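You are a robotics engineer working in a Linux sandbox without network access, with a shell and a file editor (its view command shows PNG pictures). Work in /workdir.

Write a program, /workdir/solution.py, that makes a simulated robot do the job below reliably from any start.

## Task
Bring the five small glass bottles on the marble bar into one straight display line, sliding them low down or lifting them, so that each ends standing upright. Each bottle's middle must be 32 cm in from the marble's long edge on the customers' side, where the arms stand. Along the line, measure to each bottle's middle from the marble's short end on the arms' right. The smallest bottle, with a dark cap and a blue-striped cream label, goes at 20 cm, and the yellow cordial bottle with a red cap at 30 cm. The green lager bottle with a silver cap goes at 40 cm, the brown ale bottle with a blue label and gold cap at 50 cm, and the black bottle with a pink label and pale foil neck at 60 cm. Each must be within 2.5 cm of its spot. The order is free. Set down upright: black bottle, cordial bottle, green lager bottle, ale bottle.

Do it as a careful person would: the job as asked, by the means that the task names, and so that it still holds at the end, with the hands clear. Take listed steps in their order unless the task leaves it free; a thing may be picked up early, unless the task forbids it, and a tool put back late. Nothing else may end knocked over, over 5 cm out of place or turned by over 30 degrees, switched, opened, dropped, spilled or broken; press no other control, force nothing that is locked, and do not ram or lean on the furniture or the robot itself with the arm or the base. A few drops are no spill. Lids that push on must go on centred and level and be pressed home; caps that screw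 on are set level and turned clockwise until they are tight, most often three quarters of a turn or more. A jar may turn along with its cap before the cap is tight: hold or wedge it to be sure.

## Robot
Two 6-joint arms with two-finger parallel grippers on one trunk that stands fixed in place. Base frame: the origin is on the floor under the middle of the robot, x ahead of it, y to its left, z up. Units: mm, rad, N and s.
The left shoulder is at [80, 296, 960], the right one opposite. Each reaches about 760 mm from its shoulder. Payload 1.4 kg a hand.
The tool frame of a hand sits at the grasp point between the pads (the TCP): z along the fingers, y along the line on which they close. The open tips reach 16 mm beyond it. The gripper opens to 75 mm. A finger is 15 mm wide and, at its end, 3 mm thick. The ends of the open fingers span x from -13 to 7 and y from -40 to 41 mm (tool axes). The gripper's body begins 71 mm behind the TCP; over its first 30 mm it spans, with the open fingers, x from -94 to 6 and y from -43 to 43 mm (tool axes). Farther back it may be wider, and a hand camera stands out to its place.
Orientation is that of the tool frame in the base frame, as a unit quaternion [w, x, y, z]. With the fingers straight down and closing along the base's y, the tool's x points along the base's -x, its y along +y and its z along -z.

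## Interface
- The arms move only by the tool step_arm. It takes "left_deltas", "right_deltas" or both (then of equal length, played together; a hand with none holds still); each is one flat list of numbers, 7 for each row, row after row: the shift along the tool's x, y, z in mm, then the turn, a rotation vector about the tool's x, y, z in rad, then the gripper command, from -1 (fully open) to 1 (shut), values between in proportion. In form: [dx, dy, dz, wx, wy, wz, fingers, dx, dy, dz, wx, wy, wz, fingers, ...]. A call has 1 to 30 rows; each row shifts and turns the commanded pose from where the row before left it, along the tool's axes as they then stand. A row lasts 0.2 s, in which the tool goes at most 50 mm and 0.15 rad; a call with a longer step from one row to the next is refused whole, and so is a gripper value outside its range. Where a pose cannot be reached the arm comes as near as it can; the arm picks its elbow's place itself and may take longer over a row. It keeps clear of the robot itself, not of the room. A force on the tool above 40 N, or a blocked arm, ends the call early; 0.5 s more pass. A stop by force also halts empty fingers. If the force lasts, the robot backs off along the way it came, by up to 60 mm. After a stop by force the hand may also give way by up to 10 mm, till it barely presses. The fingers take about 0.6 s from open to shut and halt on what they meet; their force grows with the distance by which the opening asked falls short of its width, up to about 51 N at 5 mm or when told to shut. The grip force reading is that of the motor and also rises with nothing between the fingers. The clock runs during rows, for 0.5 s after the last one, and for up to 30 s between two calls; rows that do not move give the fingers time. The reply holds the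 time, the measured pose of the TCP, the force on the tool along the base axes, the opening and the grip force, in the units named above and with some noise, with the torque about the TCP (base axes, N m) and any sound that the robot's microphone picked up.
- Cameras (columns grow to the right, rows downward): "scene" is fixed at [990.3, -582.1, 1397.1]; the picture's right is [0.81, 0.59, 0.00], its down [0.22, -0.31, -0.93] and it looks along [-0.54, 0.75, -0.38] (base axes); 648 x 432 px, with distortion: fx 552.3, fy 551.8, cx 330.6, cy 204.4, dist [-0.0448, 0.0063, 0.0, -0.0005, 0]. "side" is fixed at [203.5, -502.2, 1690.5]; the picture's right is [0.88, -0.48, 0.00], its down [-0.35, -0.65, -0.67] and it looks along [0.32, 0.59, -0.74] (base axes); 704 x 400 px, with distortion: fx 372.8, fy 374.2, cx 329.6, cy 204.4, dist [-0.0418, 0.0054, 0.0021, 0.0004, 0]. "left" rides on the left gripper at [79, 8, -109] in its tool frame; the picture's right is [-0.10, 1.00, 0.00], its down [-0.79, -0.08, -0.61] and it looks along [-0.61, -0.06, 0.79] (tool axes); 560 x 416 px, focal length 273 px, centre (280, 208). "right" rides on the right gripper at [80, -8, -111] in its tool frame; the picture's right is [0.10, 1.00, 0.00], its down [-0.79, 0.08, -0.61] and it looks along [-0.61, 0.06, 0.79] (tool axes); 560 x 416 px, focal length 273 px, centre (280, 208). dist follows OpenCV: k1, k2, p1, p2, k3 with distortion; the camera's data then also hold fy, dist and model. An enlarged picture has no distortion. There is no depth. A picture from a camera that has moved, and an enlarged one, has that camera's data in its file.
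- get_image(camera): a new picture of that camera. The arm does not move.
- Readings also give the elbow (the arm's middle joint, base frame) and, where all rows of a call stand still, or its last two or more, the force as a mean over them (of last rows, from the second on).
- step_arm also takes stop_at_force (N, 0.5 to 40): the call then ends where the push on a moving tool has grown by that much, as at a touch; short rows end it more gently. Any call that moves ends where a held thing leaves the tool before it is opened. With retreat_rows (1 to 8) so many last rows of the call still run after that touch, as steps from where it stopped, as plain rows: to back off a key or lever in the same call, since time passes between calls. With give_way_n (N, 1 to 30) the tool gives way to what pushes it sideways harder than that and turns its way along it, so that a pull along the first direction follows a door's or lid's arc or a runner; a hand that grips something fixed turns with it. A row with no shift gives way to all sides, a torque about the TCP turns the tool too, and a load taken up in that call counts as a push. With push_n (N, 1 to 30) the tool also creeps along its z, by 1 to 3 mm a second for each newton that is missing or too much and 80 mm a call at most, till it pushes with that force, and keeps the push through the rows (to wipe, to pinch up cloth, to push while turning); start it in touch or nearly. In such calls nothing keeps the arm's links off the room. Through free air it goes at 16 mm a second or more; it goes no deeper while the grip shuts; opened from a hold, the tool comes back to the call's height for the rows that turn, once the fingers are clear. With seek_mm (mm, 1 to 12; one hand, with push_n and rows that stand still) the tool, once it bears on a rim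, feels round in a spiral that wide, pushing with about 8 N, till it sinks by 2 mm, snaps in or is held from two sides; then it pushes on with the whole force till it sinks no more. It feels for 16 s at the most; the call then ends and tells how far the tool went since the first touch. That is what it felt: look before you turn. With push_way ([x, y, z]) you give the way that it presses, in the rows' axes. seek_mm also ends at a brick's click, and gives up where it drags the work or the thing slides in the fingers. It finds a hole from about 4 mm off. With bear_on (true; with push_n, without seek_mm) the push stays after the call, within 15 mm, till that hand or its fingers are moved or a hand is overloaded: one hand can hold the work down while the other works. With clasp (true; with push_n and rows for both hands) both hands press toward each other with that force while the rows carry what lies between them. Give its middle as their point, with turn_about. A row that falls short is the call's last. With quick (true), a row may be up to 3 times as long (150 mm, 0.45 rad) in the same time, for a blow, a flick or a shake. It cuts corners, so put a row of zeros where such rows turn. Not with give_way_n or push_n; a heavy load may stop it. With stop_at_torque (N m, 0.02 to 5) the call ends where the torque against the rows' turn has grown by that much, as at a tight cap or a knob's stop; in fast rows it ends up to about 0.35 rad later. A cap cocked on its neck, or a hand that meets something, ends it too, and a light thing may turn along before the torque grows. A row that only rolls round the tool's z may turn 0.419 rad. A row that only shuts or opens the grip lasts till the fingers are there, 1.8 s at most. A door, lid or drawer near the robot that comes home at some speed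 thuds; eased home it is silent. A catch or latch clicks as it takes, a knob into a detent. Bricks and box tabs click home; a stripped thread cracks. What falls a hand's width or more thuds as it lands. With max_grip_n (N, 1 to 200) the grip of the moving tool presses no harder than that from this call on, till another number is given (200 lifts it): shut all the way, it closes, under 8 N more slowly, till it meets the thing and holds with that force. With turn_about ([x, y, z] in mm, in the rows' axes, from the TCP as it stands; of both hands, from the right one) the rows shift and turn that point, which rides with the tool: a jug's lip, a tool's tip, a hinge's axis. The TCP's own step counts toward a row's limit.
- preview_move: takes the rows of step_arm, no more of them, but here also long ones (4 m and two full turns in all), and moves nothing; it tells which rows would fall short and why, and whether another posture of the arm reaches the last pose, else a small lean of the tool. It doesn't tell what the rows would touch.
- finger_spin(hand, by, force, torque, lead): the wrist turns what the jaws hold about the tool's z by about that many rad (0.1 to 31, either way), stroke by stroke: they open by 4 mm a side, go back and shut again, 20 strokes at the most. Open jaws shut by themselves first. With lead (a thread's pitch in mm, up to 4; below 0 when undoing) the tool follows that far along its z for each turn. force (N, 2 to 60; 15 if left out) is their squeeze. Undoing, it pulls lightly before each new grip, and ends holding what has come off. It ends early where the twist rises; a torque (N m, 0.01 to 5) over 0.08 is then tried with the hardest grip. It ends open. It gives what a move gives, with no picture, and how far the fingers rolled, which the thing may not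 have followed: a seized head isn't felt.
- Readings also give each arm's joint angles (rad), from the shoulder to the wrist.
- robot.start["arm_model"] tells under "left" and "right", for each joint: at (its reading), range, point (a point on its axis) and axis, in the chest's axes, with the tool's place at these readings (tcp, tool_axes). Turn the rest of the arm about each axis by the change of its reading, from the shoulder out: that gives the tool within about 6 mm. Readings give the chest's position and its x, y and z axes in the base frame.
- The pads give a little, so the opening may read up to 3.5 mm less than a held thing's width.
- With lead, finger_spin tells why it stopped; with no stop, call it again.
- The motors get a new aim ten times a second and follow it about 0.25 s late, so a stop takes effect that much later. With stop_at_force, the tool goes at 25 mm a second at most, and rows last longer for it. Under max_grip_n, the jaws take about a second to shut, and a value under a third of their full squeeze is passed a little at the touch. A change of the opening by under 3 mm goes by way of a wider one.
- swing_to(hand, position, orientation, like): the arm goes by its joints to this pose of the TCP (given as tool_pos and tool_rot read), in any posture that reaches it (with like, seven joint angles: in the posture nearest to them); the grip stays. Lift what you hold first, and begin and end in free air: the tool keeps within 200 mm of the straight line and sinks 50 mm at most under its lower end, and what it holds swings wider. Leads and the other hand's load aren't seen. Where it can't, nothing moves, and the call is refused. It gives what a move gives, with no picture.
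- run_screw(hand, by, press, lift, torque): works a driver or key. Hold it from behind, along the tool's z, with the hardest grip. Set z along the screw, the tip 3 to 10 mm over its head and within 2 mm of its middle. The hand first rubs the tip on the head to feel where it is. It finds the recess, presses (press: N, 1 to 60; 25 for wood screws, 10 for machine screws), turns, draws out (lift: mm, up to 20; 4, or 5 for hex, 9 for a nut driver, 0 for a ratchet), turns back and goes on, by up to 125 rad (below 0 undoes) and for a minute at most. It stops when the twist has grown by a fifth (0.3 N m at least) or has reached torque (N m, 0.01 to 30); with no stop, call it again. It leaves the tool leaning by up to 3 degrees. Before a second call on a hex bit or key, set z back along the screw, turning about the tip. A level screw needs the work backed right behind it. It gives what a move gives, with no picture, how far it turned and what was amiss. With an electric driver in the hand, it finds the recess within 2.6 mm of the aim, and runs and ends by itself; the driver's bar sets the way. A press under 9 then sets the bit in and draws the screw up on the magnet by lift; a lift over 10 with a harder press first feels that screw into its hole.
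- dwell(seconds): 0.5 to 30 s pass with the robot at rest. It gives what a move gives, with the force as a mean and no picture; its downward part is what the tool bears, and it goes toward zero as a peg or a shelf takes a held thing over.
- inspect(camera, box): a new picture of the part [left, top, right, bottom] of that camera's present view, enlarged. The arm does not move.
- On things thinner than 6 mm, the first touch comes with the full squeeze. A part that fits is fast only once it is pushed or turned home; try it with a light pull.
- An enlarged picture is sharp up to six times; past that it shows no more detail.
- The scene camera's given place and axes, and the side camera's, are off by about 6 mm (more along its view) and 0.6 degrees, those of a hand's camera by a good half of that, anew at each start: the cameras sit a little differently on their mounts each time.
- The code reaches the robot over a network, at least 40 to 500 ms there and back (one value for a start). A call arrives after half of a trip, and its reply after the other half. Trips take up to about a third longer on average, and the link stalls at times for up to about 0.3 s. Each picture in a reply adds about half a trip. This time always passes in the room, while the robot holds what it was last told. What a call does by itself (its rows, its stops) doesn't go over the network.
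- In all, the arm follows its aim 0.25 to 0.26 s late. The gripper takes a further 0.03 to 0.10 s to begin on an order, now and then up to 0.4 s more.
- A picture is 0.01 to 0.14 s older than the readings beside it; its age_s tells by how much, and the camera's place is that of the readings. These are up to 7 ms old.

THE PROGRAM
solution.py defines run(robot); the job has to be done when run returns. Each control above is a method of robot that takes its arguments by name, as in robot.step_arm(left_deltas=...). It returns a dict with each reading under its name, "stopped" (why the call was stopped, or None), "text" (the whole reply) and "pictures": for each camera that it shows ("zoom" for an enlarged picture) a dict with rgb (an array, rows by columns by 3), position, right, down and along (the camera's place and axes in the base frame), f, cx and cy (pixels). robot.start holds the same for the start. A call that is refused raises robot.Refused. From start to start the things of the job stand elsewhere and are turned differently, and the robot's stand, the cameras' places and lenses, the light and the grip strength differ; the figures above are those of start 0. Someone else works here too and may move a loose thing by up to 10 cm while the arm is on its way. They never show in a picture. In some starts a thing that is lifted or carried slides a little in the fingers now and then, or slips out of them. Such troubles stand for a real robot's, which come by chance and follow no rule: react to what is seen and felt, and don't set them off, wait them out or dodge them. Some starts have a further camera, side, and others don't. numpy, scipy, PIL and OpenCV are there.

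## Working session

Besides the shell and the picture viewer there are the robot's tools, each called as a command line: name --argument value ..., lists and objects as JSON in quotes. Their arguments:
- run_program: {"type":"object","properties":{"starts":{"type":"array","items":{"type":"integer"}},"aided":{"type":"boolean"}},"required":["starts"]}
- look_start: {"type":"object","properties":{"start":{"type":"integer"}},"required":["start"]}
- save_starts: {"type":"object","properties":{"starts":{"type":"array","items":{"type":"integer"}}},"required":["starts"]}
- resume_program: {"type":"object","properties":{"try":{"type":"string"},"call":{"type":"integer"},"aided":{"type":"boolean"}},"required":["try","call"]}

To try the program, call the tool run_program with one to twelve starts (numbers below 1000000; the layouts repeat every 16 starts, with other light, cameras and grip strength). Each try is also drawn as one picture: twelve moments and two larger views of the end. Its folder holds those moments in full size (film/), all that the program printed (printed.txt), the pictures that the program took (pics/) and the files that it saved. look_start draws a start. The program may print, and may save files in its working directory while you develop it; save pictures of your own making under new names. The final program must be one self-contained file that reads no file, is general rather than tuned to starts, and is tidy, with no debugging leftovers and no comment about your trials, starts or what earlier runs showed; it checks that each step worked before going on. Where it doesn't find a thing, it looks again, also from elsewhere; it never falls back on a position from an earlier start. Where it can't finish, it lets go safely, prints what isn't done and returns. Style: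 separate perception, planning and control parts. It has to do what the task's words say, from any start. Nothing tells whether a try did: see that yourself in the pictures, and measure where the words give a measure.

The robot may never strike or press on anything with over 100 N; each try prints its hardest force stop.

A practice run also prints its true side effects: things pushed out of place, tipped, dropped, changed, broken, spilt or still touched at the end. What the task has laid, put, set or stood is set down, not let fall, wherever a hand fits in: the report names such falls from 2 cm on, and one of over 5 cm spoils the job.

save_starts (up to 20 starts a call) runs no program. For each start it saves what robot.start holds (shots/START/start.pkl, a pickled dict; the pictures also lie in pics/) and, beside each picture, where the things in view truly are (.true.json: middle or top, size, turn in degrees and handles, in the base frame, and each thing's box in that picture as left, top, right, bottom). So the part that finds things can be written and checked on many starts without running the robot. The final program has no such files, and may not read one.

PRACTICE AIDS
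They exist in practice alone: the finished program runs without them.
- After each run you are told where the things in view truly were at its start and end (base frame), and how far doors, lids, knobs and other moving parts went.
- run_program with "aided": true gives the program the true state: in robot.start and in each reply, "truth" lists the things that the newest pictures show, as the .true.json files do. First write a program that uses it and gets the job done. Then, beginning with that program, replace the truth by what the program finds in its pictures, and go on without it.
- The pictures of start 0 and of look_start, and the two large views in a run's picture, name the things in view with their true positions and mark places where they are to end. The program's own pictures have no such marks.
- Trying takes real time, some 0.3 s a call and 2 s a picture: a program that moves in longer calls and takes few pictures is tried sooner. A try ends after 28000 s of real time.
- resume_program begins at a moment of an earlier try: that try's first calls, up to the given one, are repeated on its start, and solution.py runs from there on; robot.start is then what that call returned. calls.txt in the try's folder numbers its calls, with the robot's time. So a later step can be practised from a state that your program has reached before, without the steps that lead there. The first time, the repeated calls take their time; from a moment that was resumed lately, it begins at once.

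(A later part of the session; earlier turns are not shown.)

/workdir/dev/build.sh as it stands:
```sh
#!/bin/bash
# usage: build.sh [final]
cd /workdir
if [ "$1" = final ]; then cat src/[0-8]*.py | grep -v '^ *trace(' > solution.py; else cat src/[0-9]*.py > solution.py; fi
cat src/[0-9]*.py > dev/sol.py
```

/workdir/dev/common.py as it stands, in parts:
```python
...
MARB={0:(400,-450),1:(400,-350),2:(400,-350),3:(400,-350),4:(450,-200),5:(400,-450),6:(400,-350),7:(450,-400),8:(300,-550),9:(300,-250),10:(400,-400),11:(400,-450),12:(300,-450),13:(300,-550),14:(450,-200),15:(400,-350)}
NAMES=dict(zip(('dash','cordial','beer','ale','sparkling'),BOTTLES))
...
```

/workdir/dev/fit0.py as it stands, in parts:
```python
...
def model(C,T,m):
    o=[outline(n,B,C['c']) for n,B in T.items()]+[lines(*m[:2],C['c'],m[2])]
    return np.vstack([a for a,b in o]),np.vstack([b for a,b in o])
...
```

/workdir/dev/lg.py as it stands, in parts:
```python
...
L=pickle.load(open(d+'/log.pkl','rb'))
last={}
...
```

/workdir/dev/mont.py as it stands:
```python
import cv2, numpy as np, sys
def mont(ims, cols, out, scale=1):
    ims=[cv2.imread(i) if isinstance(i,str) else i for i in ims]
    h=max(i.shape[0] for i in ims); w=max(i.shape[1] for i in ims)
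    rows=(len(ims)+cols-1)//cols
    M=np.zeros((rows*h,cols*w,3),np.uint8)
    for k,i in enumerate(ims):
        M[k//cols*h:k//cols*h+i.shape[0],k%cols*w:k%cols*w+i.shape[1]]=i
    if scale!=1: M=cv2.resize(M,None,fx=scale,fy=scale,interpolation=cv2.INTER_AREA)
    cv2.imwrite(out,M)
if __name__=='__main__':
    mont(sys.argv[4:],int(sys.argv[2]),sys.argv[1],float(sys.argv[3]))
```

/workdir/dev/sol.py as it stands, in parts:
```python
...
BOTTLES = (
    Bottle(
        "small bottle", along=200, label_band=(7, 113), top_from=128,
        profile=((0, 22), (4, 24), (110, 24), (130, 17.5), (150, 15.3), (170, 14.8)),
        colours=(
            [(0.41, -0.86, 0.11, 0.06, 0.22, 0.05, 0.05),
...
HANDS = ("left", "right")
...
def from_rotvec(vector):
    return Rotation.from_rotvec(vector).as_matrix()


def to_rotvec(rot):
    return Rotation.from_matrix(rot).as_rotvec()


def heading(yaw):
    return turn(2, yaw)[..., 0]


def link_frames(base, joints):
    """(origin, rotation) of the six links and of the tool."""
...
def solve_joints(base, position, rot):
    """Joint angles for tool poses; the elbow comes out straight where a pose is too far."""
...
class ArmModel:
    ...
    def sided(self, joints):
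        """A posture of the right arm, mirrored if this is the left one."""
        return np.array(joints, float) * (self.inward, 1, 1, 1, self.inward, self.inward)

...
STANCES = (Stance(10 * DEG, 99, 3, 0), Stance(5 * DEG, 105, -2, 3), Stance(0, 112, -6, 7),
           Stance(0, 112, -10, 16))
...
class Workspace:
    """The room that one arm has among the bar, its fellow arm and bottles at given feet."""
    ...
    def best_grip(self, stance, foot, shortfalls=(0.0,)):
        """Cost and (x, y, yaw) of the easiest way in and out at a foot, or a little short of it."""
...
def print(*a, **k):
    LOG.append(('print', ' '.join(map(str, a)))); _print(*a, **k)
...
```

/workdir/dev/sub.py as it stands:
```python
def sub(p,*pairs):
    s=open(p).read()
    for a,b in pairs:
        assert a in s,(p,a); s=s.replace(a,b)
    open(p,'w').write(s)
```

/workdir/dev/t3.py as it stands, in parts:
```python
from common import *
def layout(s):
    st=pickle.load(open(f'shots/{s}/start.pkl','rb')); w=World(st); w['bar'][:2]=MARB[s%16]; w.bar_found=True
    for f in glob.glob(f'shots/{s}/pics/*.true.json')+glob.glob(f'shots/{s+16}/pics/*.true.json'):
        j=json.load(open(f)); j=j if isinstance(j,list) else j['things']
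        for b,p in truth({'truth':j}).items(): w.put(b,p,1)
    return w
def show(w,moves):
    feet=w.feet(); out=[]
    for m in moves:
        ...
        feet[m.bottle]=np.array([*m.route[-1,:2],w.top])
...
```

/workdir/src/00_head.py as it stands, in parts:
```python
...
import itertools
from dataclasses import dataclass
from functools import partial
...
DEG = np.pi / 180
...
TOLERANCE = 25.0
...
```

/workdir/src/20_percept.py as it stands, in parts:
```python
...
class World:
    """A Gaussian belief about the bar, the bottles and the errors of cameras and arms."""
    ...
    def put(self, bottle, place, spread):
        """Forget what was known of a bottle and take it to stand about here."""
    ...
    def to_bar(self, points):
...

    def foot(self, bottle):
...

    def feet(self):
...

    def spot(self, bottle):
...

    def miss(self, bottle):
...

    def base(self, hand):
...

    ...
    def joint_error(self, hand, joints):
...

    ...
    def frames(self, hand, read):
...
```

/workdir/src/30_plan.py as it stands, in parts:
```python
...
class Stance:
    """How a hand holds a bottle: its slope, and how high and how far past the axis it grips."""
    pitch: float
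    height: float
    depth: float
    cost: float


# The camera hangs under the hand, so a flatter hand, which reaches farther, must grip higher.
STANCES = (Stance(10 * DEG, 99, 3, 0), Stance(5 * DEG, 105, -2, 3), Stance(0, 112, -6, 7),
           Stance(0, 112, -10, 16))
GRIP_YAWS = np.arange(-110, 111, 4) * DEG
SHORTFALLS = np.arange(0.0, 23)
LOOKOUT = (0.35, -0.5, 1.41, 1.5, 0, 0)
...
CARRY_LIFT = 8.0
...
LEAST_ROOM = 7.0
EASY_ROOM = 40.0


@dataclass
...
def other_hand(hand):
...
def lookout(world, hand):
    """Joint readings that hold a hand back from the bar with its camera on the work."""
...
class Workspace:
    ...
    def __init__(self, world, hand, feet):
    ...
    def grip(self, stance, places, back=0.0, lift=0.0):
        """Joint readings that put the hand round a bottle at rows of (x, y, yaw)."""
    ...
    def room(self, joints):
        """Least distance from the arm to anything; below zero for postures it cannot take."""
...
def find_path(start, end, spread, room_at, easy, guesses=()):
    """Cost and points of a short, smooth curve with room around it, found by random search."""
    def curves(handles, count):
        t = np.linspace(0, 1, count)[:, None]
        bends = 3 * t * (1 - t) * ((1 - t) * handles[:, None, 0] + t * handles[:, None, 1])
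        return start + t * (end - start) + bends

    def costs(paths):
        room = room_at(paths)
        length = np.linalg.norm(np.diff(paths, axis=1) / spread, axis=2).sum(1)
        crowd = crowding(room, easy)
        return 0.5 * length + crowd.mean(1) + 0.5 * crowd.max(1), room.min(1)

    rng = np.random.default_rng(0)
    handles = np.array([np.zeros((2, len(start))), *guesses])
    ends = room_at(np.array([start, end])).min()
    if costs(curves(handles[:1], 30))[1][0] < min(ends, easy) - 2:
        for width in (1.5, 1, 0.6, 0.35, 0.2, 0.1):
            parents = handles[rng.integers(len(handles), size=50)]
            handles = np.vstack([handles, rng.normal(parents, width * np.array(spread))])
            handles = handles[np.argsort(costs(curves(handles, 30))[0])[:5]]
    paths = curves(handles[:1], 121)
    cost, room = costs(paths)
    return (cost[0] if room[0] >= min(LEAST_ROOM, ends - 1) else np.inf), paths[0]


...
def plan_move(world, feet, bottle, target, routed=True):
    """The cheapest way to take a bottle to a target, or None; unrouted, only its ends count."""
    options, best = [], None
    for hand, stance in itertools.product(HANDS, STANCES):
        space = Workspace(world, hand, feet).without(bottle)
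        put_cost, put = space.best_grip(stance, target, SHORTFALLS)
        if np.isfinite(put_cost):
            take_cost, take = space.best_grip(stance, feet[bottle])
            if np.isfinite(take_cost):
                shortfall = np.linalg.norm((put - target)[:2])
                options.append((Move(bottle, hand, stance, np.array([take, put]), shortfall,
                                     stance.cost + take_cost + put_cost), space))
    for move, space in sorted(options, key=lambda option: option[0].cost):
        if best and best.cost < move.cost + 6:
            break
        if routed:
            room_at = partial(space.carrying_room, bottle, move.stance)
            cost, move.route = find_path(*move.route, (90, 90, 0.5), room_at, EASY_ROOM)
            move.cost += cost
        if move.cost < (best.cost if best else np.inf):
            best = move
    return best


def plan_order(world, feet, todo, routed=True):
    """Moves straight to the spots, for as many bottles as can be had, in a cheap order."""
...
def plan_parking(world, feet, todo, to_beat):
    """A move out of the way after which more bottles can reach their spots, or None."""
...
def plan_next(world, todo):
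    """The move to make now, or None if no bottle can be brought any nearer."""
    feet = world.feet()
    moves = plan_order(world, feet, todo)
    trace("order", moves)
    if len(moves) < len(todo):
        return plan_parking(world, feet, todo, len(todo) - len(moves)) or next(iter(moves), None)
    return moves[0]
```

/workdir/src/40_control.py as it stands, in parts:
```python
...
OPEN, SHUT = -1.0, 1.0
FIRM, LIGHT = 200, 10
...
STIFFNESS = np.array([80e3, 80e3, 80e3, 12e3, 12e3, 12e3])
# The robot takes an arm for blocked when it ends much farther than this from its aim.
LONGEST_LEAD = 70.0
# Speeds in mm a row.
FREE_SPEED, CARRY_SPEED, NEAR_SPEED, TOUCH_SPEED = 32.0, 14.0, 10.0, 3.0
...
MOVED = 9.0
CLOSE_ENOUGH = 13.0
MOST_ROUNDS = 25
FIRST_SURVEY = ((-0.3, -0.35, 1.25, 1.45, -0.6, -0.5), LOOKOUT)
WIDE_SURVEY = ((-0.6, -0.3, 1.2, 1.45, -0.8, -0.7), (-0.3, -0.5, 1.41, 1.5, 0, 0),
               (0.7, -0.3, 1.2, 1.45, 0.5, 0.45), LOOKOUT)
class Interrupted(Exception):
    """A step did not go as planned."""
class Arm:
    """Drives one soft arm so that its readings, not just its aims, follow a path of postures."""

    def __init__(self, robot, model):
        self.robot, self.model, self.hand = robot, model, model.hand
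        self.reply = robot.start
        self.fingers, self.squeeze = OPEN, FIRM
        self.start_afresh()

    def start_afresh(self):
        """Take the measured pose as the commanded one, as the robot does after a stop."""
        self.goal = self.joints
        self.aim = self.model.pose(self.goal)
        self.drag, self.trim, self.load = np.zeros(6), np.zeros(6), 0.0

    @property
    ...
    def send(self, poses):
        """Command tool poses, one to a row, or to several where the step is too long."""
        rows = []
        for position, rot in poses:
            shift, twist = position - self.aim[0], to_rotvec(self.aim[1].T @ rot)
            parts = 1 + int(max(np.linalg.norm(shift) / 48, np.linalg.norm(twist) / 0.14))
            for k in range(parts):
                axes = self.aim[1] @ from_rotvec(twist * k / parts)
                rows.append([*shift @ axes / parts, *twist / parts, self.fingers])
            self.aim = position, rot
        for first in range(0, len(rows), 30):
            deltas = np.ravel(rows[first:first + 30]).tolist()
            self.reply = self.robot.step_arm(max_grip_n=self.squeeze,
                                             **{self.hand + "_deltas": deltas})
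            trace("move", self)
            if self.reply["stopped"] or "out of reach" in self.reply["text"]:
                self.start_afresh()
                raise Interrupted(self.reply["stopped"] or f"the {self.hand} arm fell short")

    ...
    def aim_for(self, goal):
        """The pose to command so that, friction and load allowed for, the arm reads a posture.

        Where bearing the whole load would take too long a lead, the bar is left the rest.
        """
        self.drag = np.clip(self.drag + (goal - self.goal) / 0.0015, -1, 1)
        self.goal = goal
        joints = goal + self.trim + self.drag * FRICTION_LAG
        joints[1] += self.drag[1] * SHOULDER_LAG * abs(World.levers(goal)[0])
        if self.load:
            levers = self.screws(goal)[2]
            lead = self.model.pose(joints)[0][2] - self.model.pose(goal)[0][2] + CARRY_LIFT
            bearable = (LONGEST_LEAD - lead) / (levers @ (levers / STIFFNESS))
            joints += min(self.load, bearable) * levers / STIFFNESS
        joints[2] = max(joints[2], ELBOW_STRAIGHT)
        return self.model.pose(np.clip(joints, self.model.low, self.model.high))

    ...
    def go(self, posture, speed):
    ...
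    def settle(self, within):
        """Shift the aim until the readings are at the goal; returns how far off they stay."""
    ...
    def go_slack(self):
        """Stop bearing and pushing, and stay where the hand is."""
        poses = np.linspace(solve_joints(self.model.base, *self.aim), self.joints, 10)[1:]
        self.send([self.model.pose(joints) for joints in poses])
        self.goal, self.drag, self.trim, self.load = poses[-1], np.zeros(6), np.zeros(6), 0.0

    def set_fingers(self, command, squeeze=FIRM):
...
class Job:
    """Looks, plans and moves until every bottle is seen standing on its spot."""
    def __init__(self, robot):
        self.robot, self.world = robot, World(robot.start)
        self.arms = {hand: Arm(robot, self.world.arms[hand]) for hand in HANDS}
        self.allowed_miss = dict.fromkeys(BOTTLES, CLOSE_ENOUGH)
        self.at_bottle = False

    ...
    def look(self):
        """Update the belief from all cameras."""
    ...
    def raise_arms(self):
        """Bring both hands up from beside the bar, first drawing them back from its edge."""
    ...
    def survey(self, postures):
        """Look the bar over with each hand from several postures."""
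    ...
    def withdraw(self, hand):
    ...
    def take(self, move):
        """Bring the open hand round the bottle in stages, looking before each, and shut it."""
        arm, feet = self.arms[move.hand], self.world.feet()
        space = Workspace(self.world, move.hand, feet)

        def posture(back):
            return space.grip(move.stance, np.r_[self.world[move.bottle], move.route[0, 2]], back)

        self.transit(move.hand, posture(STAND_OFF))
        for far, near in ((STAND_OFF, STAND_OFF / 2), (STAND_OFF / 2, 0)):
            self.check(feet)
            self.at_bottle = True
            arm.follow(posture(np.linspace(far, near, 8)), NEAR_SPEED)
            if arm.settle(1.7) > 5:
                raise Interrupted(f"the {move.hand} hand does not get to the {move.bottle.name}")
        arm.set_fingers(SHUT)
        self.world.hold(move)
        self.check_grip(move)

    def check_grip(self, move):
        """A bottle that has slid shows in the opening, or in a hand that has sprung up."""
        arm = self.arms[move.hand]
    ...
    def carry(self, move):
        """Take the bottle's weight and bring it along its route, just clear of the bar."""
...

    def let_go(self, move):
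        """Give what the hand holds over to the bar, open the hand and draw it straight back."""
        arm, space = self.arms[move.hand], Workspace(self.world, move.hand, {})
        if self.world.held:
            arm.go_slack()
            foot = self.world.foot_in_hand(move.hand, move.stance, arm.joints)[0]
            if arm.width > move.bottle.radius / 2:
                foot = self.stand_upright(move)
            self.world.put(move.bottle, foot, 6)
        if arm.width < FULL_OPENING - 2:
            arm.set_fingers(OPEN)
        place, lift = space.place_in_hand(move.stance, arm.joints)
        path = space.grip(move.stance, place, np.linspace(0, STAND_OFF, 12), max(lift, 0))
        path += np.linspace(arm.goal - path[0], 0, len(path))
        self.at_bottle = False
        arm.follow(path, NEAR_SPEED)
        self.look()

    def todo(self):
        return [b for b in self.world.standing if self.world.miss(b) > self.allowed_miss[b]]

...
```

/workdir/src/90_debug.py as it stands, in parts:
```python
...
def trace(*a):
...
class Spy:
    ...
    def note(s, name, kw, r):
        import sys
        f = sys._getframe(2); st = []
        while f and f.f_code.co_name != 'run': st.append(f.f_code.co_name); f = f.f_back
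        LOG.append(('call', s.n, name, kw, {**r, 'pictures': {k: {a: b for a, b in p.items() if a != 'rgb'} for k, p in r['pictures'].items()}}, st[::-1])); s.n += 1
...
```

```bash
cd /workdir && cat > dev/t5.py <<'E'
from common import *
rows=[]
for d in sorted(glob.glob('runs/01[5-9]_*')+glob.glob('runs/02*')):
    try: L=pickle.load(open(d+'/log.pkl','rb'))
    except Exception: continue
    try: w=World(L[0][4])
    except Exception: continue
    for e in L:
        if e[0]=='call': c=e
        if e[0]=='look' and len(e[1])==len(w.mean): w.mean=e[1]
        if e[0]=='arm' and len(e)>8:
            r=c[4]; h=e[1]; base=np.array([60,300. if h=='left' else -300,960]); q=e[7]; qa=solve_joints(base,*e[3]); p,R=link_frames(base,q)[6]; P,RR=w.frames(h,q)[6]
            rows.append((d[5:]+h[0],c[1],bool(r['stopped'] and 'blocked' in r['stopped']),np.linalg.norm(e[3][0]-p),np.linalg.norm(to_rotvec(e[3][1]@R.T)),qa-q,q,qa,len(c[3][h+'_deltas'])//7,c[5][-3] if len(c[5])>2 else '',r['stopped'],np.linalg.norm(e[3][0]-P),np.linalg.norm(to_rotvec(e[3][1]@RR.T)),w.joint_error(h,q),P-p))
pickle.dump(rows,open('dev/blk.pkl','wb'))
np.set_printoptions(precision=3)
for k in sorted({r[0] for r in rows}):
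    B=[r for r in rows if r[2] and r[0]==k]; N=[r for r in rows if not r[2] and r[0]==k]
    f=lambda R,g:'%.0f %.3f | %.0f %.3f'%tuple(g(r[i] for r in R) for i in (3,4,11,12)) if R else '-'
    m=max(N,key=lambda r:r[3])
    print(k,'free max',f(N,max),'  blocked min',f(B,min),m[13][1:],m[14].round())
E
python dev/t5.py; python dev/lg.py 018_start5 100 140 | cut -c1-150
```

```text
017_start1l free max 71 0.211 | 61 0.185   blocked min - [ 0.002 -0.008 -0.045  0.014 -0.041] [-7. -3. 13.]
017_start1r free max 68 0.201 | 83 0.251   blocked min - [0.004 0.002 0.046 0.019 0.003] [  4.  -4. -13.]
017_start4l free max 70 0.207 | 77 0.224   blocked min - [ 0.006 -0.004  0.012 -0.01  -0.029] [-4.  4. -4.]
017_start4r free max 59 0.157 | 64 0.178   blocked min - [-0.002  0.01   0.003 -0.042  0.032] [-3.  1. -5.]
017_start7l free max 72 0.199 | 73 0.210   blocked min - [ 0.    -0.004 -0.002  0.044  0.025] [2. 1. 1.]
017_start7r free max 67 0.179 | 65 0.170   blocked min - [ 0.006 -0.003 -0.012  0.032 -0.005] [-3.  2.  2.]
017_start9l free max 69 0.207 | 77 0.253   blocked min 64 0.206 | 73 0.257 [ 0.004 -0.     0.043 -0.004 -0.01 ] [ 1.  0. -8.]
017_start9r free max 69 0.194 | 77 0.219   blocked min - [ 0.003  0.004  0.016 -0.007 -0.002] [ 1. -1. -8.]
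018_start0l free max 69 0.198 | 71 0.199   blocked min - [ 0.002  0.004 -0.009 -0.031  0.028] [-4.  1. -1.]
018_start0r free max 71 0.200 | 78 0.222   blocked min - [ 0.014 -0.008  0.011  0.024 -0.014] [ 0.  1. -7.]
018_start12l free max 71 0.213 | 64 0.189   blocked min - [ 0.007 -0.001 -0.037 -0.017 -0.018] [0. 4. 7.]
018_start12r free max 67 0.212 | 60 0.184   blocked min - [ 0.004 -0.003 -0.034  0.025 -0.024] [-2.  3.  8.]
018_start14l free max 72 0.204 | 67 0.194   blocked min - [ 0.001  0.007 -0.029 -0.022 -0.024] [0. 3. 6.]
018_start14r free max 53 0.128 | 70 0.185   blocked min 60 0.136 | 78 0.192 [ 0.007 -0.006  0.055 -0.005  0.002] [ 13.   0. -16.]
018_start2l free max 71 0.210 | 64 0.181   blocked min - [ 0.008 -0.012 -0.028 -0.042  0.009] [1. 4. 8.]
018_start2r free max 70 0.193 | 72 0.192   blocked min - [ 0.005 -0.008  0.003 -0.002  0.038] [ 2.  8. -1.]
018_start3l free max 69 0.190 | 82 0.244   blocked min 64 0.196 | 77 0.254 [ 0.007  0.     0.037  0.002 -0.052] [ -0.  -1. -12.]
018_start3r free max 65 0.185 | 75 0.211   blocked min 66 0.200 | 75 0.226 [ 0.008 -0.005  0.025  0.024 -0.008] [-2. -2. -9.]
018_start5l free max 4 0.020 | 12 0.065   blocked min - [0. 0. 0. 0. 0.] [0. 0. 0.]
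018_start5r free max 66 0.178 | 92 0.301   blocked min 51 0.144 | 75 0.260 [0.007 0.002 0.082 0.01  0.072] [  5.   1. -24.]
018_start7l free max 72 0.205 | 78 0.208   blocked min - [ 0.009 -0.    -0.006  0.042  0.027] [ 1.  2. -6.]
018_start7r free max 71 0.190 | 71 0.185   blocked min - [ 0.007 -0.001 -0.012  0.031 -0.005] [-4.  2.  0.]
018_start8l free max 68 0.186 | 83 0.229   blocked min - [ 0.012 -0.004  0.033 -0.04   0.017] [ -0.  -2. -14.]
018_start8r free max 68 0.210 | 88 0.275   blocked min 53 0.148 | 76 0.213 [ 0.007  0.005  0.051 -0.027  0.001] [  5.  -1. -20.]
100 120 r take/set_fingers n4 [ 690   -9 1068] e [-0.1 -0.2  0.2] [ 0.   0.1 -0.2] aim [ 2  2 -7] 0.7 F [-8 -1  0] w 53.8 52  
101 123 r carry/bear n9 [ 690   -9 1068] e [-0.2 -0.6  4. ] [-0.2 -0.4 -0.2] aim [ 2  2 52] -8.2 F [ 8  0 -1] w 53.8 52  
      T 102 cordial (694.0, -14.0, 1053.0, 2)
102 125 r carry/go n5 [ 690   -9 1076] e [-2.1 -0.3 -3.5] [-0.1  1.1 -0.2] aim [ 2  2 66] -10.2 F [-8 -1 -5] w 53.8 52  
107 127 r carry n1 [ 690   -9 1076] e [-2.  -0.3 -3.5] [-0.1  1.1 -0.2] aim [ 2  2 66] -10.2 F [-8  0 -6] w 53.8 52  
      T 108 cordial (696.0, -18.0, 1053.0, 2)
108 129 r carry n4 [ 692  -21 1076] e [ 0.7  3.  -2.6] [0.4 0.4 0.7] aim [-3 -4 65] -9.2 F [10  1 -1] w 53.8 52  
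      T 109 cordial (698.0, -29.0, 1053.0, 1)
109 131 r carry n4 [ 695  -34 1076] e [ 1.   6.  -6.5] [0.3 0.6 1.3] aim [-3 -8 69] -9.4 F [-2  0  0] w 53.8 52 stopped in row 4 (right hand): the arm
    Starting over: stopped in row 4 (right hand): the arm was blocked; the commanded pose is now the measured one.
      T 110 cordial (698.0, -28.0, 1053.0, 1)
110 133 r let_go/go_slack n9 [ 693  -28 1069] e [0.  0.1 0. ] [ 0.1 -0.   0.1] aim [0 0 0] 0.0 F [0 0 0] w 53.8 52  
    lean 1.5 [693.19 -25.17 945.77]
      T 115 cordial (696.0, -27.0, 1053.0, 0)
115 138 r let_go/set_fingers n4 [ 693  -28 1069] e [ 0.2 -0.1  0.1] [ 0.1 -0.  -0.1] aim [0 0 0] 0.0 F [ 1  0 -1] w 74.8 0  
116 140 r let_go n10 [ 629  -66 1068] e [ 1.5 -1.   0.7] [ 0.2  0.2 -0.5] aim [-3  0  5] -0.9 F [10  0  0] w 74.8 0  
121 144 l withdraw/go n1 [ 226  236 1181] e [-1.7  0.2 -0.8] [-0.   0.1  0.3] aim [-1  0  0] 0.0 F [0 1 0] w 75.0 0  
122 145 r take/transit n1 [ 630  -68 1068] e [-0.1 -1.5  1.3] [ 0.1  0.  -0.3] aim [ 2  0 -7] 0.5 F [-7  2  0] w 74.8 0  
127 149 r take n6 [ 661  -48 1068] e [-0.1 -1.3  2.2] [ 0.  -0.5 -0.1] aim [ 2  3 -9] 1.2 F [-7  1 -2] w 74.8 0  
132 153 r take n6 [ 691  -25 1068] e [-0.2 -2.   3.7] [-0.  -0.4 -0. ] aim [  2   4 -11] 1.1 F [-7 -1 -1] w 74.8 0  
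133 154 r take/settle n2 [ 691  -25 1068] e [ 0.  -0.8  1.8] [-0.  -0.2 -0. ] aim [  1   4 -12] 1.4 F [-5  0  0] w 74.8 0  
      T 134 cordial (696.0, -28.0, 1053.0, 0)
134 155 r take/set_fingers n4 [ 691  -25 1068] e [0.3 0.8 1.9] [ 0.1 -0.  -0.2] aim [  1   2 -12] 1.1 F [-8 -1  0] w 53.8 52  
135 158 r carry/bear n9 [ 691  -25 1068] e [0.6 0.3 2.6] [ 0.1 -0.  -0.2] aim [ 2  3 51] -8.3 F [ 0 -1  0] w 53.8 52 stopped in row 9 (right hand): th
    Starting over: stopped in row 9 (right hand): the arm was blocked; the commanded pose is now the measured one.
136 161 r let_go/go_slack n9 [ 691  -24 1071] e [-0.  -0.1  0. ] [-0.1  0.   0.1] aim [0 0 0] -0.0 F [0 0 1] w 53.8 52  
    lean 0.0 [694.06 -24.24 945.07]
```

```bash
cd /workdir && cat > dev/t6.py <<'E'
from common import *
# truth jumps of bottles that no hand holds
for d in sorted(glob.glob('runs/'+sys.argv[1])):
    L=pickle.load(open(d+'/log.pkl','rb')); last={}; wid=dict(left=75,right=75); mv=None; mt={}
    for e in L:
        if e[0]=='order' and e[1]: mv=e[1][0]
        if e[0]=='call':
            r=e[4]
            for h in HANDS: wid[h]=r.get(h+'_width',wid[h])
            for t in r.get('truth',[]):
                if 'sealed' in t['name']:
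                    n=t['name'].split()[1]; v=np.array(t['centre']); held=min(wid.values())<70 and mv and BOTTLES[mv[0]] is NAMES[n]
                    mt[n]=max(mt.get(n,0),t['tilt'])
                    if n in last and not held and np.linalg.norm(v-last[n])>4.5: print(d[5:],e[1],'/'.join(e[5]),n,last[n],v,t['tilt'])
                    last[n]=v
    print(d[5:],'max tilt',list(mt.values()))
E
python dev/t6.py '01[78]_*' | head -40;  python dev/lg.py 018_start7 148 162 | cut -c1-150; python dev/lg.py 018_start14 78 92 | cut -c1-150
```

```text
017_start1 max tilt [1, 2, 1, 1, 2]
017_start4 max tilt [1, 2, 2, 2, 2]
017_start7 299 let_go/set_fingers/send sparkling [ 607.  264. 1071.] [720. 250. 976.] 90
017_start7 max tilt [1, 2, 2, 2, 90]
017_start9 max tilt [1, 2, 2, 2, 1]
018_start0 243 let_go/set_fingers/send cordial [ 534.  -64. 1054.] [ 526.  -59. 1053.] 0
018_start0 max tilt [1, 5, 2, 1, 2]
018_start12 max tilt [1, 2, 1, 1, 2]
018_start14 max tilt [2, 3, 2, 2, 2]
018_start2 max tilt [1, 2, 1, 2, 2]
018_start3 max tilt [1, 2, 1, 2, 2]
018_start5 max tilt [1, 7, 0, 0, 0]
018_start7 159 let_go/set_fingers/send beer [ 512.  114. 1060.] [ 507.  120. 1059.] 0
018_start7 max tilt [2, 2, 4, 2, 2]
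018_start8 max tilt [2, 2, 2, 45, 0]
152 169 r carry n1 [ 510  119 1061] e [-0.5 -0.9 -7.5] [ 0.4  0.6 -0.1] aim [ 0  0 70] -9.8 F [ 1  0 -8] w 58.8 56  
      T 153 beer (512.0, 114.0, 1060.0, 4)
153 171 r carry n4 [ 530  108 1061] e [ 3.1  4.6 48.5] [ 0.4 -8.2  0.8] aim [-1 -6 14] -1.9 F [-2  1  0] w 33.9 55  
    Starting over: the lager bottle is not firmly in the right hand.
154 174 r let_go/go_slack n9 [ 530  108 1061] e [ 3.3  6.1 48. ] [ 0.5 -8.2  1.1] aim [ 0 -2  1] 0.0 F [1 1 0] w 33.6 54  
    lean -1.5 [519.73 114.81 944.22]
      T 159 beer (507.0, 120.0, 1059.0, 0)
159 178 r let_go/set_fingers n4 [ 530  114 1110] e [ 0.   1.7 -1. ] [0.  0.1 0.2] aim [ 0 -2  1] -0.1 F [3 1 1] w 75.0 0  
160 180 r let_go n10 [ 472   66 1108] e [ 0.8 -0.5 -1.2] [-0.2 -0.2 -0.1] aim [-3  1  4] 0.1 F [ 4 -1  1] w 75.0 0  
82 129 r carry n1 [ 704   48 1082] e [-1.7  0.1  1.5] [-0.2  0.1  0.2] aim [ 0 -2 42] -6.6 F [-10   0  -5] w 46.2 55  
      T 83 dash (732.0, 35.0, 1033.0, 1)
83 130 r carry n4 [ 720   31 1082] e [-1.6  1.1 -0.6] [-0.3  0.3  0.1] aim [ 0 -4 43] -6.7 F [-12   0  -7] w 46.2 56  
      T 84 dash (749.0, 16.0, 1036.0, 1)
84 132 r carry n4 [ 737   14 1082] e [-1.4 -0.5  2.3] [-0.3  0.1  0. ] aim [-1 -3 41] -6.6 F [ 4  1 -2] w 46.2 54  
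      T 85 dash (760.0, 3.0, 1030.0, 0)
85 134 r carry n4 [ 753   -3 1082] e [ 0.8  4.  11.9] [ 0.2 -1.9  0.5] aim [-3 -7 30] -4.4 F [-6  0 -3] w 46.2 55  
    Starting over: the small bottle is not firmly in the right hand.
      T 86 dash (758.0, 0.0, 1030.0, 0)
86 137 r let_go/go_slack n9 [ 753   -3 1082] e [ 1.8  5.  -2.3] [0.3 0.  0.4] aim [-1 -1 14] -1.9 F [-1 -1 -1] w 45.5 50  
    lean 0.0 [763.17   1.44 945.04]
      T 91 dash (758.0, -1.0, 1030.0, 0)
91 142 r let_go/set_fingers n4 [ 752    1 1094] e [ 0.8  0.8 -6.9] [0.1 0.7 0.1] aim [-1 -1  7] -0.7 F [-2 -1 -1] w 74.9 0  
92 145 r let_go n10 [ 683  -27 1086] e [1.7 0.5 0.8] [-0.2  0.   0.2] aim [-4  1  6] -0.7 F [11  0  0] w 74.9 0  
```

```bash
cd /workdir && cat > dev/t7.py <<'E'
from common import *
for d in sorted(glob.glob('runs/'+sys.argv[1])):
    L=pickle.load(open(d+'/log.pkl','rb')); w=World(L[0][4]); s=int(d.split('start')[1])
    for e in L:
        if e[0]=='look': w.mean=e[1].copy()
    w.bar_found=True; bar=w['bar'][:2]-MARB[s%16]; out=[]
    for h in HANDS:
        sp=Workspace(w,h,{}); T=np.array([770+bar[0],bar[1],w.top]); c,p=sp.best_grip(STANCES[3],T+(20,0,0),np.arange(60.)); out.append(np.linalg.norm((T-w.base(h))[:2])-np.linalg.norm((p-w.base(h))[:2]))
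    print(d[5:],w['left','base'].round(),w['right','base'].round(),'bar',bar.round(1),'short',np.round(out),[(e[1][0][0],e[1][0][1][0],e[1][0][2],e[1][0][3][-1,:2].round().tolist()) for e in L if e[0]=='order' and e[1] and e[1][0][2]>=2])
E
python dev/t7.py '01[78]_*'
```

```text
017_start1 [-10.   1.   0.] [ 8. -1.  0.] bar [-0.3 -4.3] short [19. -1.] [(2, 'r', 2, [720.0, 44.0])]
017_start4 [-0.  0. -2.] [ 2. -0. -1.] bar [0.7 2.6] short [7. 7.] [(0, 'r', 2, [759.0, -2.0])]
017_start7 [-0.  4. -2.] [-10.   0.   3.] bar [ 0.6 -4. ] short [11. 13.] [(2, 'l', 2, [757.0, 2.0])]
017_start9 [ 5. -1.  2.] [ 4.  1. -3.] bar [-1.1  0.6] short [-0.  3.] []
018_start0 [-4. -1.  0.] [ 1.  4. -1.] bar [ 2.5 -1.7] short [13.  5.] []
018_start12 [-5. -1.  2.] [-6.  6. -1.] bar [6.1 1.3] short [15. 15.] []
018_start14 [-4.  1.  2.] [15.  0. -3.] bar [ 2.2 -0.4] short [13. -4.] [(0, 'r', 2, [769.0, -2.0]), (0, 'r', 2, [771.0, -1.0])]
018_start2 [-5. -2.  0.] [ 2.  3. -0.] bar [6.3 4.1] short [14. 11.] []
018_start3 [ 6.  0. -0.] [ 0. -0. -2.] bar [-3.6 -2.9] short [-1.  3.] []
018_start5 [ 3.  1. -2.] [12. 10.  1.] bar [-3.8  2.4] short [  1. -10.] []
018_start7 [ 4.  4. -1.] [-6.  3.  3.] bar [ 2.1 -3.9] short [ 8. 10.] [(2, 'r', 2, [759.0, -11.0]), (2, 'l', 3, [761.0, 1.0])]
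018_start8 [ 3. -3. -3.] [8. 2. 0.] bar [-0.8  1.6] short [ 3. -2.] []
```

```bash
cd /workdir && cat > /tmp/e.py <<'E'
import sys; sys.path.insert(0,'dev')
from sub import sub
sub('src/00_head.py',("from dataclasses import dataclass","from dataclasses import dataclass, replace"))
sub('src/30_plan.py',
("""    depth: float
    cost: float

""","""    depth: float
    cost: float

    @property
    def dipped(self):
        \"\"\"Steeper, for taking hold, so that the foot does not trail once the hand sags.\"\"\"
        return replace(self, pitch=self.pitch + 3 * DEG)

"""),
("space.best_grip(stance, feet[bottle])","space.best_grip(stance.dipped, feet[bottle])"),
("    rng = np.random.default_rng(0)\n",""),
("handles[rng.integers","handles[RANDOM.integers"),("rng.normal(parents","RANDOM.normal(parents"),
("EASY_ROOM = 40.0\n","EASY_ROOM = 40.0\nRANDOM = np.random.default_rng(0)\n"),
("    return moves[0]\n","    return next(iter(moves), None)\n"),
("""        return plan_parking(world, feet, todo, len(todo) - len(moves)) or next(iter(moves), None)
""","""        if parking := plan_parking(world, feet, todo, len(todo) - len(moves)):
            trace("order", [parking])
            return parking
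"""))
s=open('src/40_control.py').read()
i=s.index("    def todo(self):")
s=s[:i]+'''    def advance(self):
        """Move one bottle, after whatever looking that needs; True once the line is complete."""
        world = self.world
        self.let_go()
        if not world.bar_found:
            self.raise_arms()
            self.survey(FIRST_SURVEY)
        if len(world.standing) < len(BOTTLES):
            self.survey(WIDE_SURVEY)
        todo = [b for b in world.standing if world.miss(b) > self.allowed_miss[b]]
        if not todo and len(world.standing) == len(BOTTLES):
            return True
        move = plan_next(world, todo)
        if not move:
            self.survey(FIRST_SURVEY)
            raise Interrupted("no useful move is in sight")
        self.withdraw(other_hand(move.hand))
        self.take(move)
        self.carry(move)
        allowed = max(self.allowed_miss[move.bottle] + 3, move.shortfall + 4)
        self.allowed_miss[move.bottle] = min(allowed, TOLERANCE)
        self.let_go()
        self.withdraw(move.hand)
        self.look()
        return False

    def retire(self):
        """Get both hands empty and clear."""
        self.let_go()
        for hand in HANDS:
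            self.withdraw(hand)
        return True

    def persist(self, step):
        """Repeat a step until it is through, or has failed too often in a row."""
        setbacks = 0
        for _ in range(MOST_ROUNDS):
            try:
                if setbacks == MOST_SETBACKS or step():
                    return
                setbacks = 0
            except (Interrupted, self.robot.Refused) as why:
                setbacks += 1
                print(f"Setback: {why}.")

    def report(self):
        misses = {bottle: self.world.miss(bottle) for bottle in self.world.standing}
        undone = [bottle for bottle in BOTTLES if misses.get(bottle, np.inf) > TOLERANCE]
        for bottle in undone:
            state = f"{misses[bottle]:.0f} mm off" if bottle in misses else "not seen standing on"
            print(f"Not done: the {bottle.name} is {state} its spot.")
        if not undone:
            print(f"Done: all bottles stand in line, at most {max(misses.values()):.0f} mm off.")


def run(robot):
    job = Job(robot)
    job.persist(job.advance)
    job.persist(job.retire)
    job.report()
'''
open('src/40_control.py','w').write(s)
sub('src/40_control.py',
("LONGEST_LEAD = 70.0","LONGEST_LEAD = 64.0"),
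("when it ends much farther than this from its aim","when it truly ends much farther than this from its aim"),
("CLOSE_ENOUGH = 13.0\nMOST_ROUNDS = 25","CLOSE_ENOUGH = 10.0\nMOST_ROUNDS, MOST_SETBACKS = 40, 8"),
("""    def __init__(self, robot, model):
        self.robot, self.model, self.hand = robot, model, model.hand
        self.reply = robot.start
        self.fingers, self.squeeze = OPEN, FIRM
        self.start_afresh()

    def start_afresh(self):
        \"\"\"Take the measured pose as the commanded one, as the robot does after a stop.\"\"\"
        self.goal = self.joints
        self.aim = self.model.pose(self.goal)
        self.drag, self.trim, self.load = np.zeros(6), np.zeros(6), 0.0
""","""    def __init__(self, robot, world, hand):
        self.robot, self.world, self.hand, self.model = robot, world, hand, world.arms[hand]
        self.reply = robot.start
        self.fingers, self.squeeze, self.longest_lead = OPEN, FIRM, LONGEST_LEAD
        self.rest_at(self.joints)

    def rest_at(self, joints):
        \"\"\"Take a posture to be both goal and command, with nothing allowed for.\"\"\"
        self.goal, self.aim = joints, self.model.pose(joints)
        self.drag, self.trim, self.load = np.zeros(6), np.zeros(6), 0.0
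"""),
("""        rows = []
        for position, rot in poses:
            shift, twist = position - self.aim[0], to_rotvec(self.aim[1].T @ rot)
            parts = 1 + int(max(np.linalg.norm(shift) / 48, np.linalg.norm(twist) / 0.14))
            for k in range(parts):
                axes = self.aim[1] @ from_rotvec(twist * k / parts)
                rows.append([*shift @ axes / parts, *twist / parts, self.fingers])
            self.aim = position, rot
""","""        rows, aims, (position, rot) = [], [], self.aim
        for pose in poses:
            shift, twist = pose[0] - position, to_rotvec(rot.T @ pose[1])
            parts = 1 + int(max(np.linalg.norm(shift) / 48, np.linalg.norm(twist) / 0.14))
            for _ in range(parts):
                rows.append([*shift @ rot / parts, *twist / parts, self.fingers])
                position, rot = position + shift / parts, rot @ from_rotvec(twist / parts)
                aims.append((position, rot))
"""),
("""            trace("move", self)
            if self.reply["stopped"] or "out of reach" in self.reply["text"]:
                self.start_afresh()
""","""            self.aim = aims[first:first + 30][-1]
            trace("move", self)
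            if self.reply["stopped"] and self.load:
                self.longest_lead *= 0.9
            if self.reply["stopped"] or "out of reach" in self.reply["text"]:
                self.rest_at(self.joints)
"""),
("""            lead = self.model.pose(joints)[0][2] - self.model.pose(goal)[0][2] + CARRY_LIFT
            bearable = (LONGEST_LEAD - lead) / (levers @ (levers / STIFFNESS))
            joints += min(self.load, bearable) * levers / STIFFNESS
""","""            lowest = self.world.frames(self.hand, goal)[6][0][2] - CARRY_LIFT
            spare = max(self.longest_lead - (self.model.pose(joints)[0][2] - lowest), 0)
            joints += min(self.load, spare / (levers @ (levers / STIFFNESS))) * levers / STIFFNESS
"""),
("        self.goal, self.drag, self.trim, self.load = poses[-1], np.zeros(6), np.zeros(6), 0.0\n","        self.rest_at(poses[-1])\n"),
("Arm(robot, self.world.arms[hand])","Arm(robot, self.world, hand)"),
("""CLOSE_ENOUGH)
        self.at_bottle = False""","""CLOSE_ENOUGH)
        self.under_way = None"""),
("""            return space.grip(move.stance, np.r_[self.world[move.bottle], move.route[0, 2]], back)
""","""            place = np.r_[self.world[move.bottle], move.route[0, 2]]
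            return space.grip(move.stance.dipped, place, back)
"""),
("self.at_bottle = True","self.under_way = move"),
("        self.at_bottle = False","        self.under_way = None"),
("""    def let_go(self, move):
        \"\"\"Give what the hand holds over to the bar, open the hand and draw it straight back.\"\"\"
""","""    def let_go(self):
        \"\"\"If a hand is at a bottle, give that over to the bar, open and draw straight back.\"\"\"
        if not (move := self.under_way):
            return
"""),
("""        self.check_grip(move)
        arm.go(space.grip(move.stance, move.route[-1]), TOUCH_SPEED)
""","""        self.check_grip(move)
        arm.settle(6)
        arm.go(space.grip(move.stance, move.route[-1]), TOUCH_SPEED)
"""))
sub('src/90_debug.py',("f.f_code.co_name != 'run'","f.f_code.co_name not in ('run', 'advance', 'persist')"))
E
python /tmp/e.py && dev/build.sh && cat > dev/t8.py <<'E'
from t3 import *
for s in range(16):
    w=layout(s); out=[]
    for h in HANDS:
        sp=Workspace(w,h,w.feet()); a=w.arms[h]
        for S in (FIRST_SURVEY,WIDE_SURVEY):
            P=[lookout(w,h)]+[a.sided(p) for p in S]; out.append(min(sp.room(np.linspace(p,q,20)).min() for p,q in zip(P,P[1:])))
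    t=time.time(); mv=plan_order(w,w.feet(),w.standing); print(s,np.round(out),len(mv),'%.1fs'%(time.time()-t),show(w,mv),flush=True)
E
python dev/t8.py
```

```text
0 [180. 182. 271. 242.] 5 2.8s sma r0 y42>6 r36/36/57 s0 | ale l0 y-10>-42 r122/39/41 s0 | bla l0 y-2>-10 r57/27/27 s0 | cor r0 y62>-5 r35/29/34 s0 | lag r0 y34>2 r57/23/23 s0
1 [227. 192. 238. 185.] 5 1.9s sma r0 y14>14 r49/64/57 s0 | bla l0 y-34>-6 r35/35/57 s0 | cor r0 y34>-6 r121/34/34 s0 | lag r2 y74>10 r17/17/20 s0 | ale l0 y-22>1 r95/21/21 s0
2 [208. 159. 262. 254.] 5 0.9s bla l0 y-6>-6 r43/43/57 s0 | lag l0 y-66>-42 r36/37/39 s0 | ale l0 y-26>1 r188/21/21 s0 | cor r0 y-29>10 r22/22/27 s0 | sma r0 y10>10 r57/29/29 s0
3 [272. 246. 274. 259.] 5 1.3s sma r0 y14>18 r43/46/41 s0 | ale l0 y-10>-14 r55/38/44 s0 | bla l0 y2>-10 r57/27/27 s0 | cor r0 y26>1 r30/27/27 s0 | lag l0 y-29>2 r57/23/23 s0
4 [220. 225. 281. 272.] 5 1.5s bla l0 y-10>10 r94/69/57 s0 | ale l0 y-26>5 r65/27/27 s0 | cor l1 y-14>-26 r35/35/39 s0 | lag l0 y-26>1 r57/23/23 s0 | sma r2 y10>22 r30/18/29 s11
5 [223. 226. 271. 237.] 5 0.4s sma r0 y22>6 r50/50/57 s0 | cor r0 y38>-6 r40/34/34 s0 | ale l0 y-6>-22 r38/62/39 s0 | bla l0 y-2>-10 r57/27/27 s0 | lag r0 y34>2 r59/22/23 s0
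6 [273. 255. 274. 224.] 5 1.0s bla l0 y-14>-6 r57/69/57 s0 | ale l0 y-42>6 r40/27/27 s0 | lag l0 y-38>6 r77/28/27 s0 | cor l2 y-70>-10 r30/18/18 s0 | sma r0 y6>10 r57/29/29 s0
7 [214. 211. 270. 261.] 5 0.9s sma r0 y14>10 r57/69/57 s0 | cor r1 y29>-2 r41/33/33 s0 | lag l2 y-22>-22 r80/37/29 s11 | ale l1 y34>-14 r37/24/24 s0 | bla l0 y-2>-10 r100/27/27 s0
8 [144. 111.  92.  85.] 5 2.0s sma r0 y14>-6 r103/39/56 s0 | cor r0 y14>-6 r57/34/34 s0 | lag l0 y-29>-46 r43/33/33 s0 | ale r0 y38>-6 r40/28/27 s0 | bla l0 y-22>-54 r58/35/35 s0
9 [116.  84. 205. 203.] 5 1.0s lag r0 y29>42 r41/40/42 s0 | cor r0 y-2>50 r36/33/33 s0 | sma r0 y10>50 r57/35/35 s0 | ale l0 y-10>-46 r35/31/31 s0 | bla l0 y-14>-10 r57/27/27 s0
10 [182. 150. 281. 272.] 5 1.1s sma r0 y50>10 r36/37/57 s0 | cor r0 y26>-5 r57/34/34 s0 | lag r1 y34>-2 r41/29/29 s0 | bla l0 y6>-14 r57/43/39 s0 | ale l0 y-22>1 r189/21/21 s0
11 [264. 244. 209. 193.] 5 1.2s bla l0 y-10>-18 r57/42/38 s0 | lag r0 y34>10 r58/22/21 s0 | ale l0 y-26>1 r57/21/21 s0 | sma r0 y70>14 r24/25/37 s0 | cor r0 y14>1 r92/25/25 s0
12 [207. 152. 169. 143.] 5 1.4s bla l0 y-66>-14 r33/33/40 s0 | sma r0 y34>22 r23/23/39 s0 | lag r0 y-2>-2 r24/25/39 s0 | cor r0 y18>1 r57/25/25 s0 | ale l0 y-34>2 r57/21/21 s0
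13 [282. 273. 148. 147.] 5 0.4s cor r0 y10>-10 r47/54/40 s0 | sma r0 y-6>10 r57/29/29 s0 | lag r0 y54>-10 r26/26/29 s0 | ale l0 y-29>-50 r43/33/33 s0 | bla l0 y-14>-54 r57/35/35 s0
14 [219. 210. 319. 310.] 5 1.6s cor l2 y10>10 r49/39/26 s0 | lag l1 y10>-38 r39/33/30 s0 | ale l0 y22>-10 r121/27/27 s0 | bla l0 y22>-10 r57/27/27 s0 | sma r2 y42>22 r29/37/29 s11
15 [224. 208. 283. 229.] 5 0.7s lag l0 y-18>-22 r44/64/57 s0 | sma r0 y18>14 r52/53/57 s0 | ale l0 y26>-9 r36/27/27 s0 | bla l0 y10>-10 r57/27/27 s0 | cor r0 y38>2 r110/24/25 s0
```

```bash
cd /workdir && python - <<'E'
import sys; sys.path.insert(0,'dev')
from sub import sub
sub('src/40_control.py',("""        self.let_go()
        for hand in HANDS:
            self.withdraw(hand)
        return True
""","""        self.let_go()
        if self.world.bar_found:
            for hand in HANDS:
                self.withdraw(hand)
        return True
"""))
E
dev/build.sh; cat > dev/t9.py <<'E'
from t3 import *
rng=np.random.default_rng(int(sys.argv[1])); ok=0; N=int(sys.argv[2]); parks=0
for it in range(N):
    s=it%16; w=layout(s); stage=rng.integers(0,5); hist=[]; t=time.time(); moved=None
    for k in range(12):
        todo=[b for b in w.standing if w.miss(b)>24]
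        if not todo: break
        m=plan_next(w,todo)
        if k==stage:
            b=m.bottle if rng.random()<.7 else BOTTLES[rng.integers(5)]
            while True:
                p=w.foot(b)+heading(rng.uniform(0,6.28))*rng.uniform(30,100)
                if w.to_bar(p)[:2].min()>35 and all(np.linalg.norm(p-f)>b.radius+o.radius+10 for o,f in w.feet().items() if o is not b): break
            w.put(b,p,1); moved=b.name[:3],p[:2].round(),round(min(np.linalg.norm((p-w.base(h))[:2]) for h in HANDS)); todo=[b for b in w.standing if w.miss(b)>24]
            if not todo: break
            m=plan_next(w,todo)
        if not m: break
        w.put(m.bottle,m.route[-1],1); hist.append(m.bottle.name[:3]+('' if w.miss(m.bottle)<24 else '*'))
    done=all(w.miss(b)<=24 for b in BOTTLES); ok+=done; parks+=any('*' in h for h in hist)
    if not done or len(hist)>6 or time.time()-t>20: print(s,done,stage,moved,hist,'%.0fs'%(time.time()-t),[] if done else [w.to_bar(f)[:2].round().astype(int).tolist() for f in w.feet().values()],flush=True)
print(ok,N,parks)
E
(timeout 550 python dev/t9.py 1 48 > /tmp/a.txt 2>&1 & timeout 550 python dev/t9.py 2 48 > /tmp/b.txt 2>&1; wait; cat /tmp/a.txt /tmp/b.txt)
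```

```text
13 True 4 ('cor', array([ 698., -206.]), 645) ['cor', 'sma', 'lag', 'ale', 'sma*', 'bla', 'cor', 'sma'] 4s []
48 48 1
4 False 3 ('lag', array([775.,  31.]), 764) ['bla', 'ale', 'cor', 'sma'] 11s [[302, 193], [320, 300], [325, 231], [320, 500], [320, 600]]
47 48 0
```

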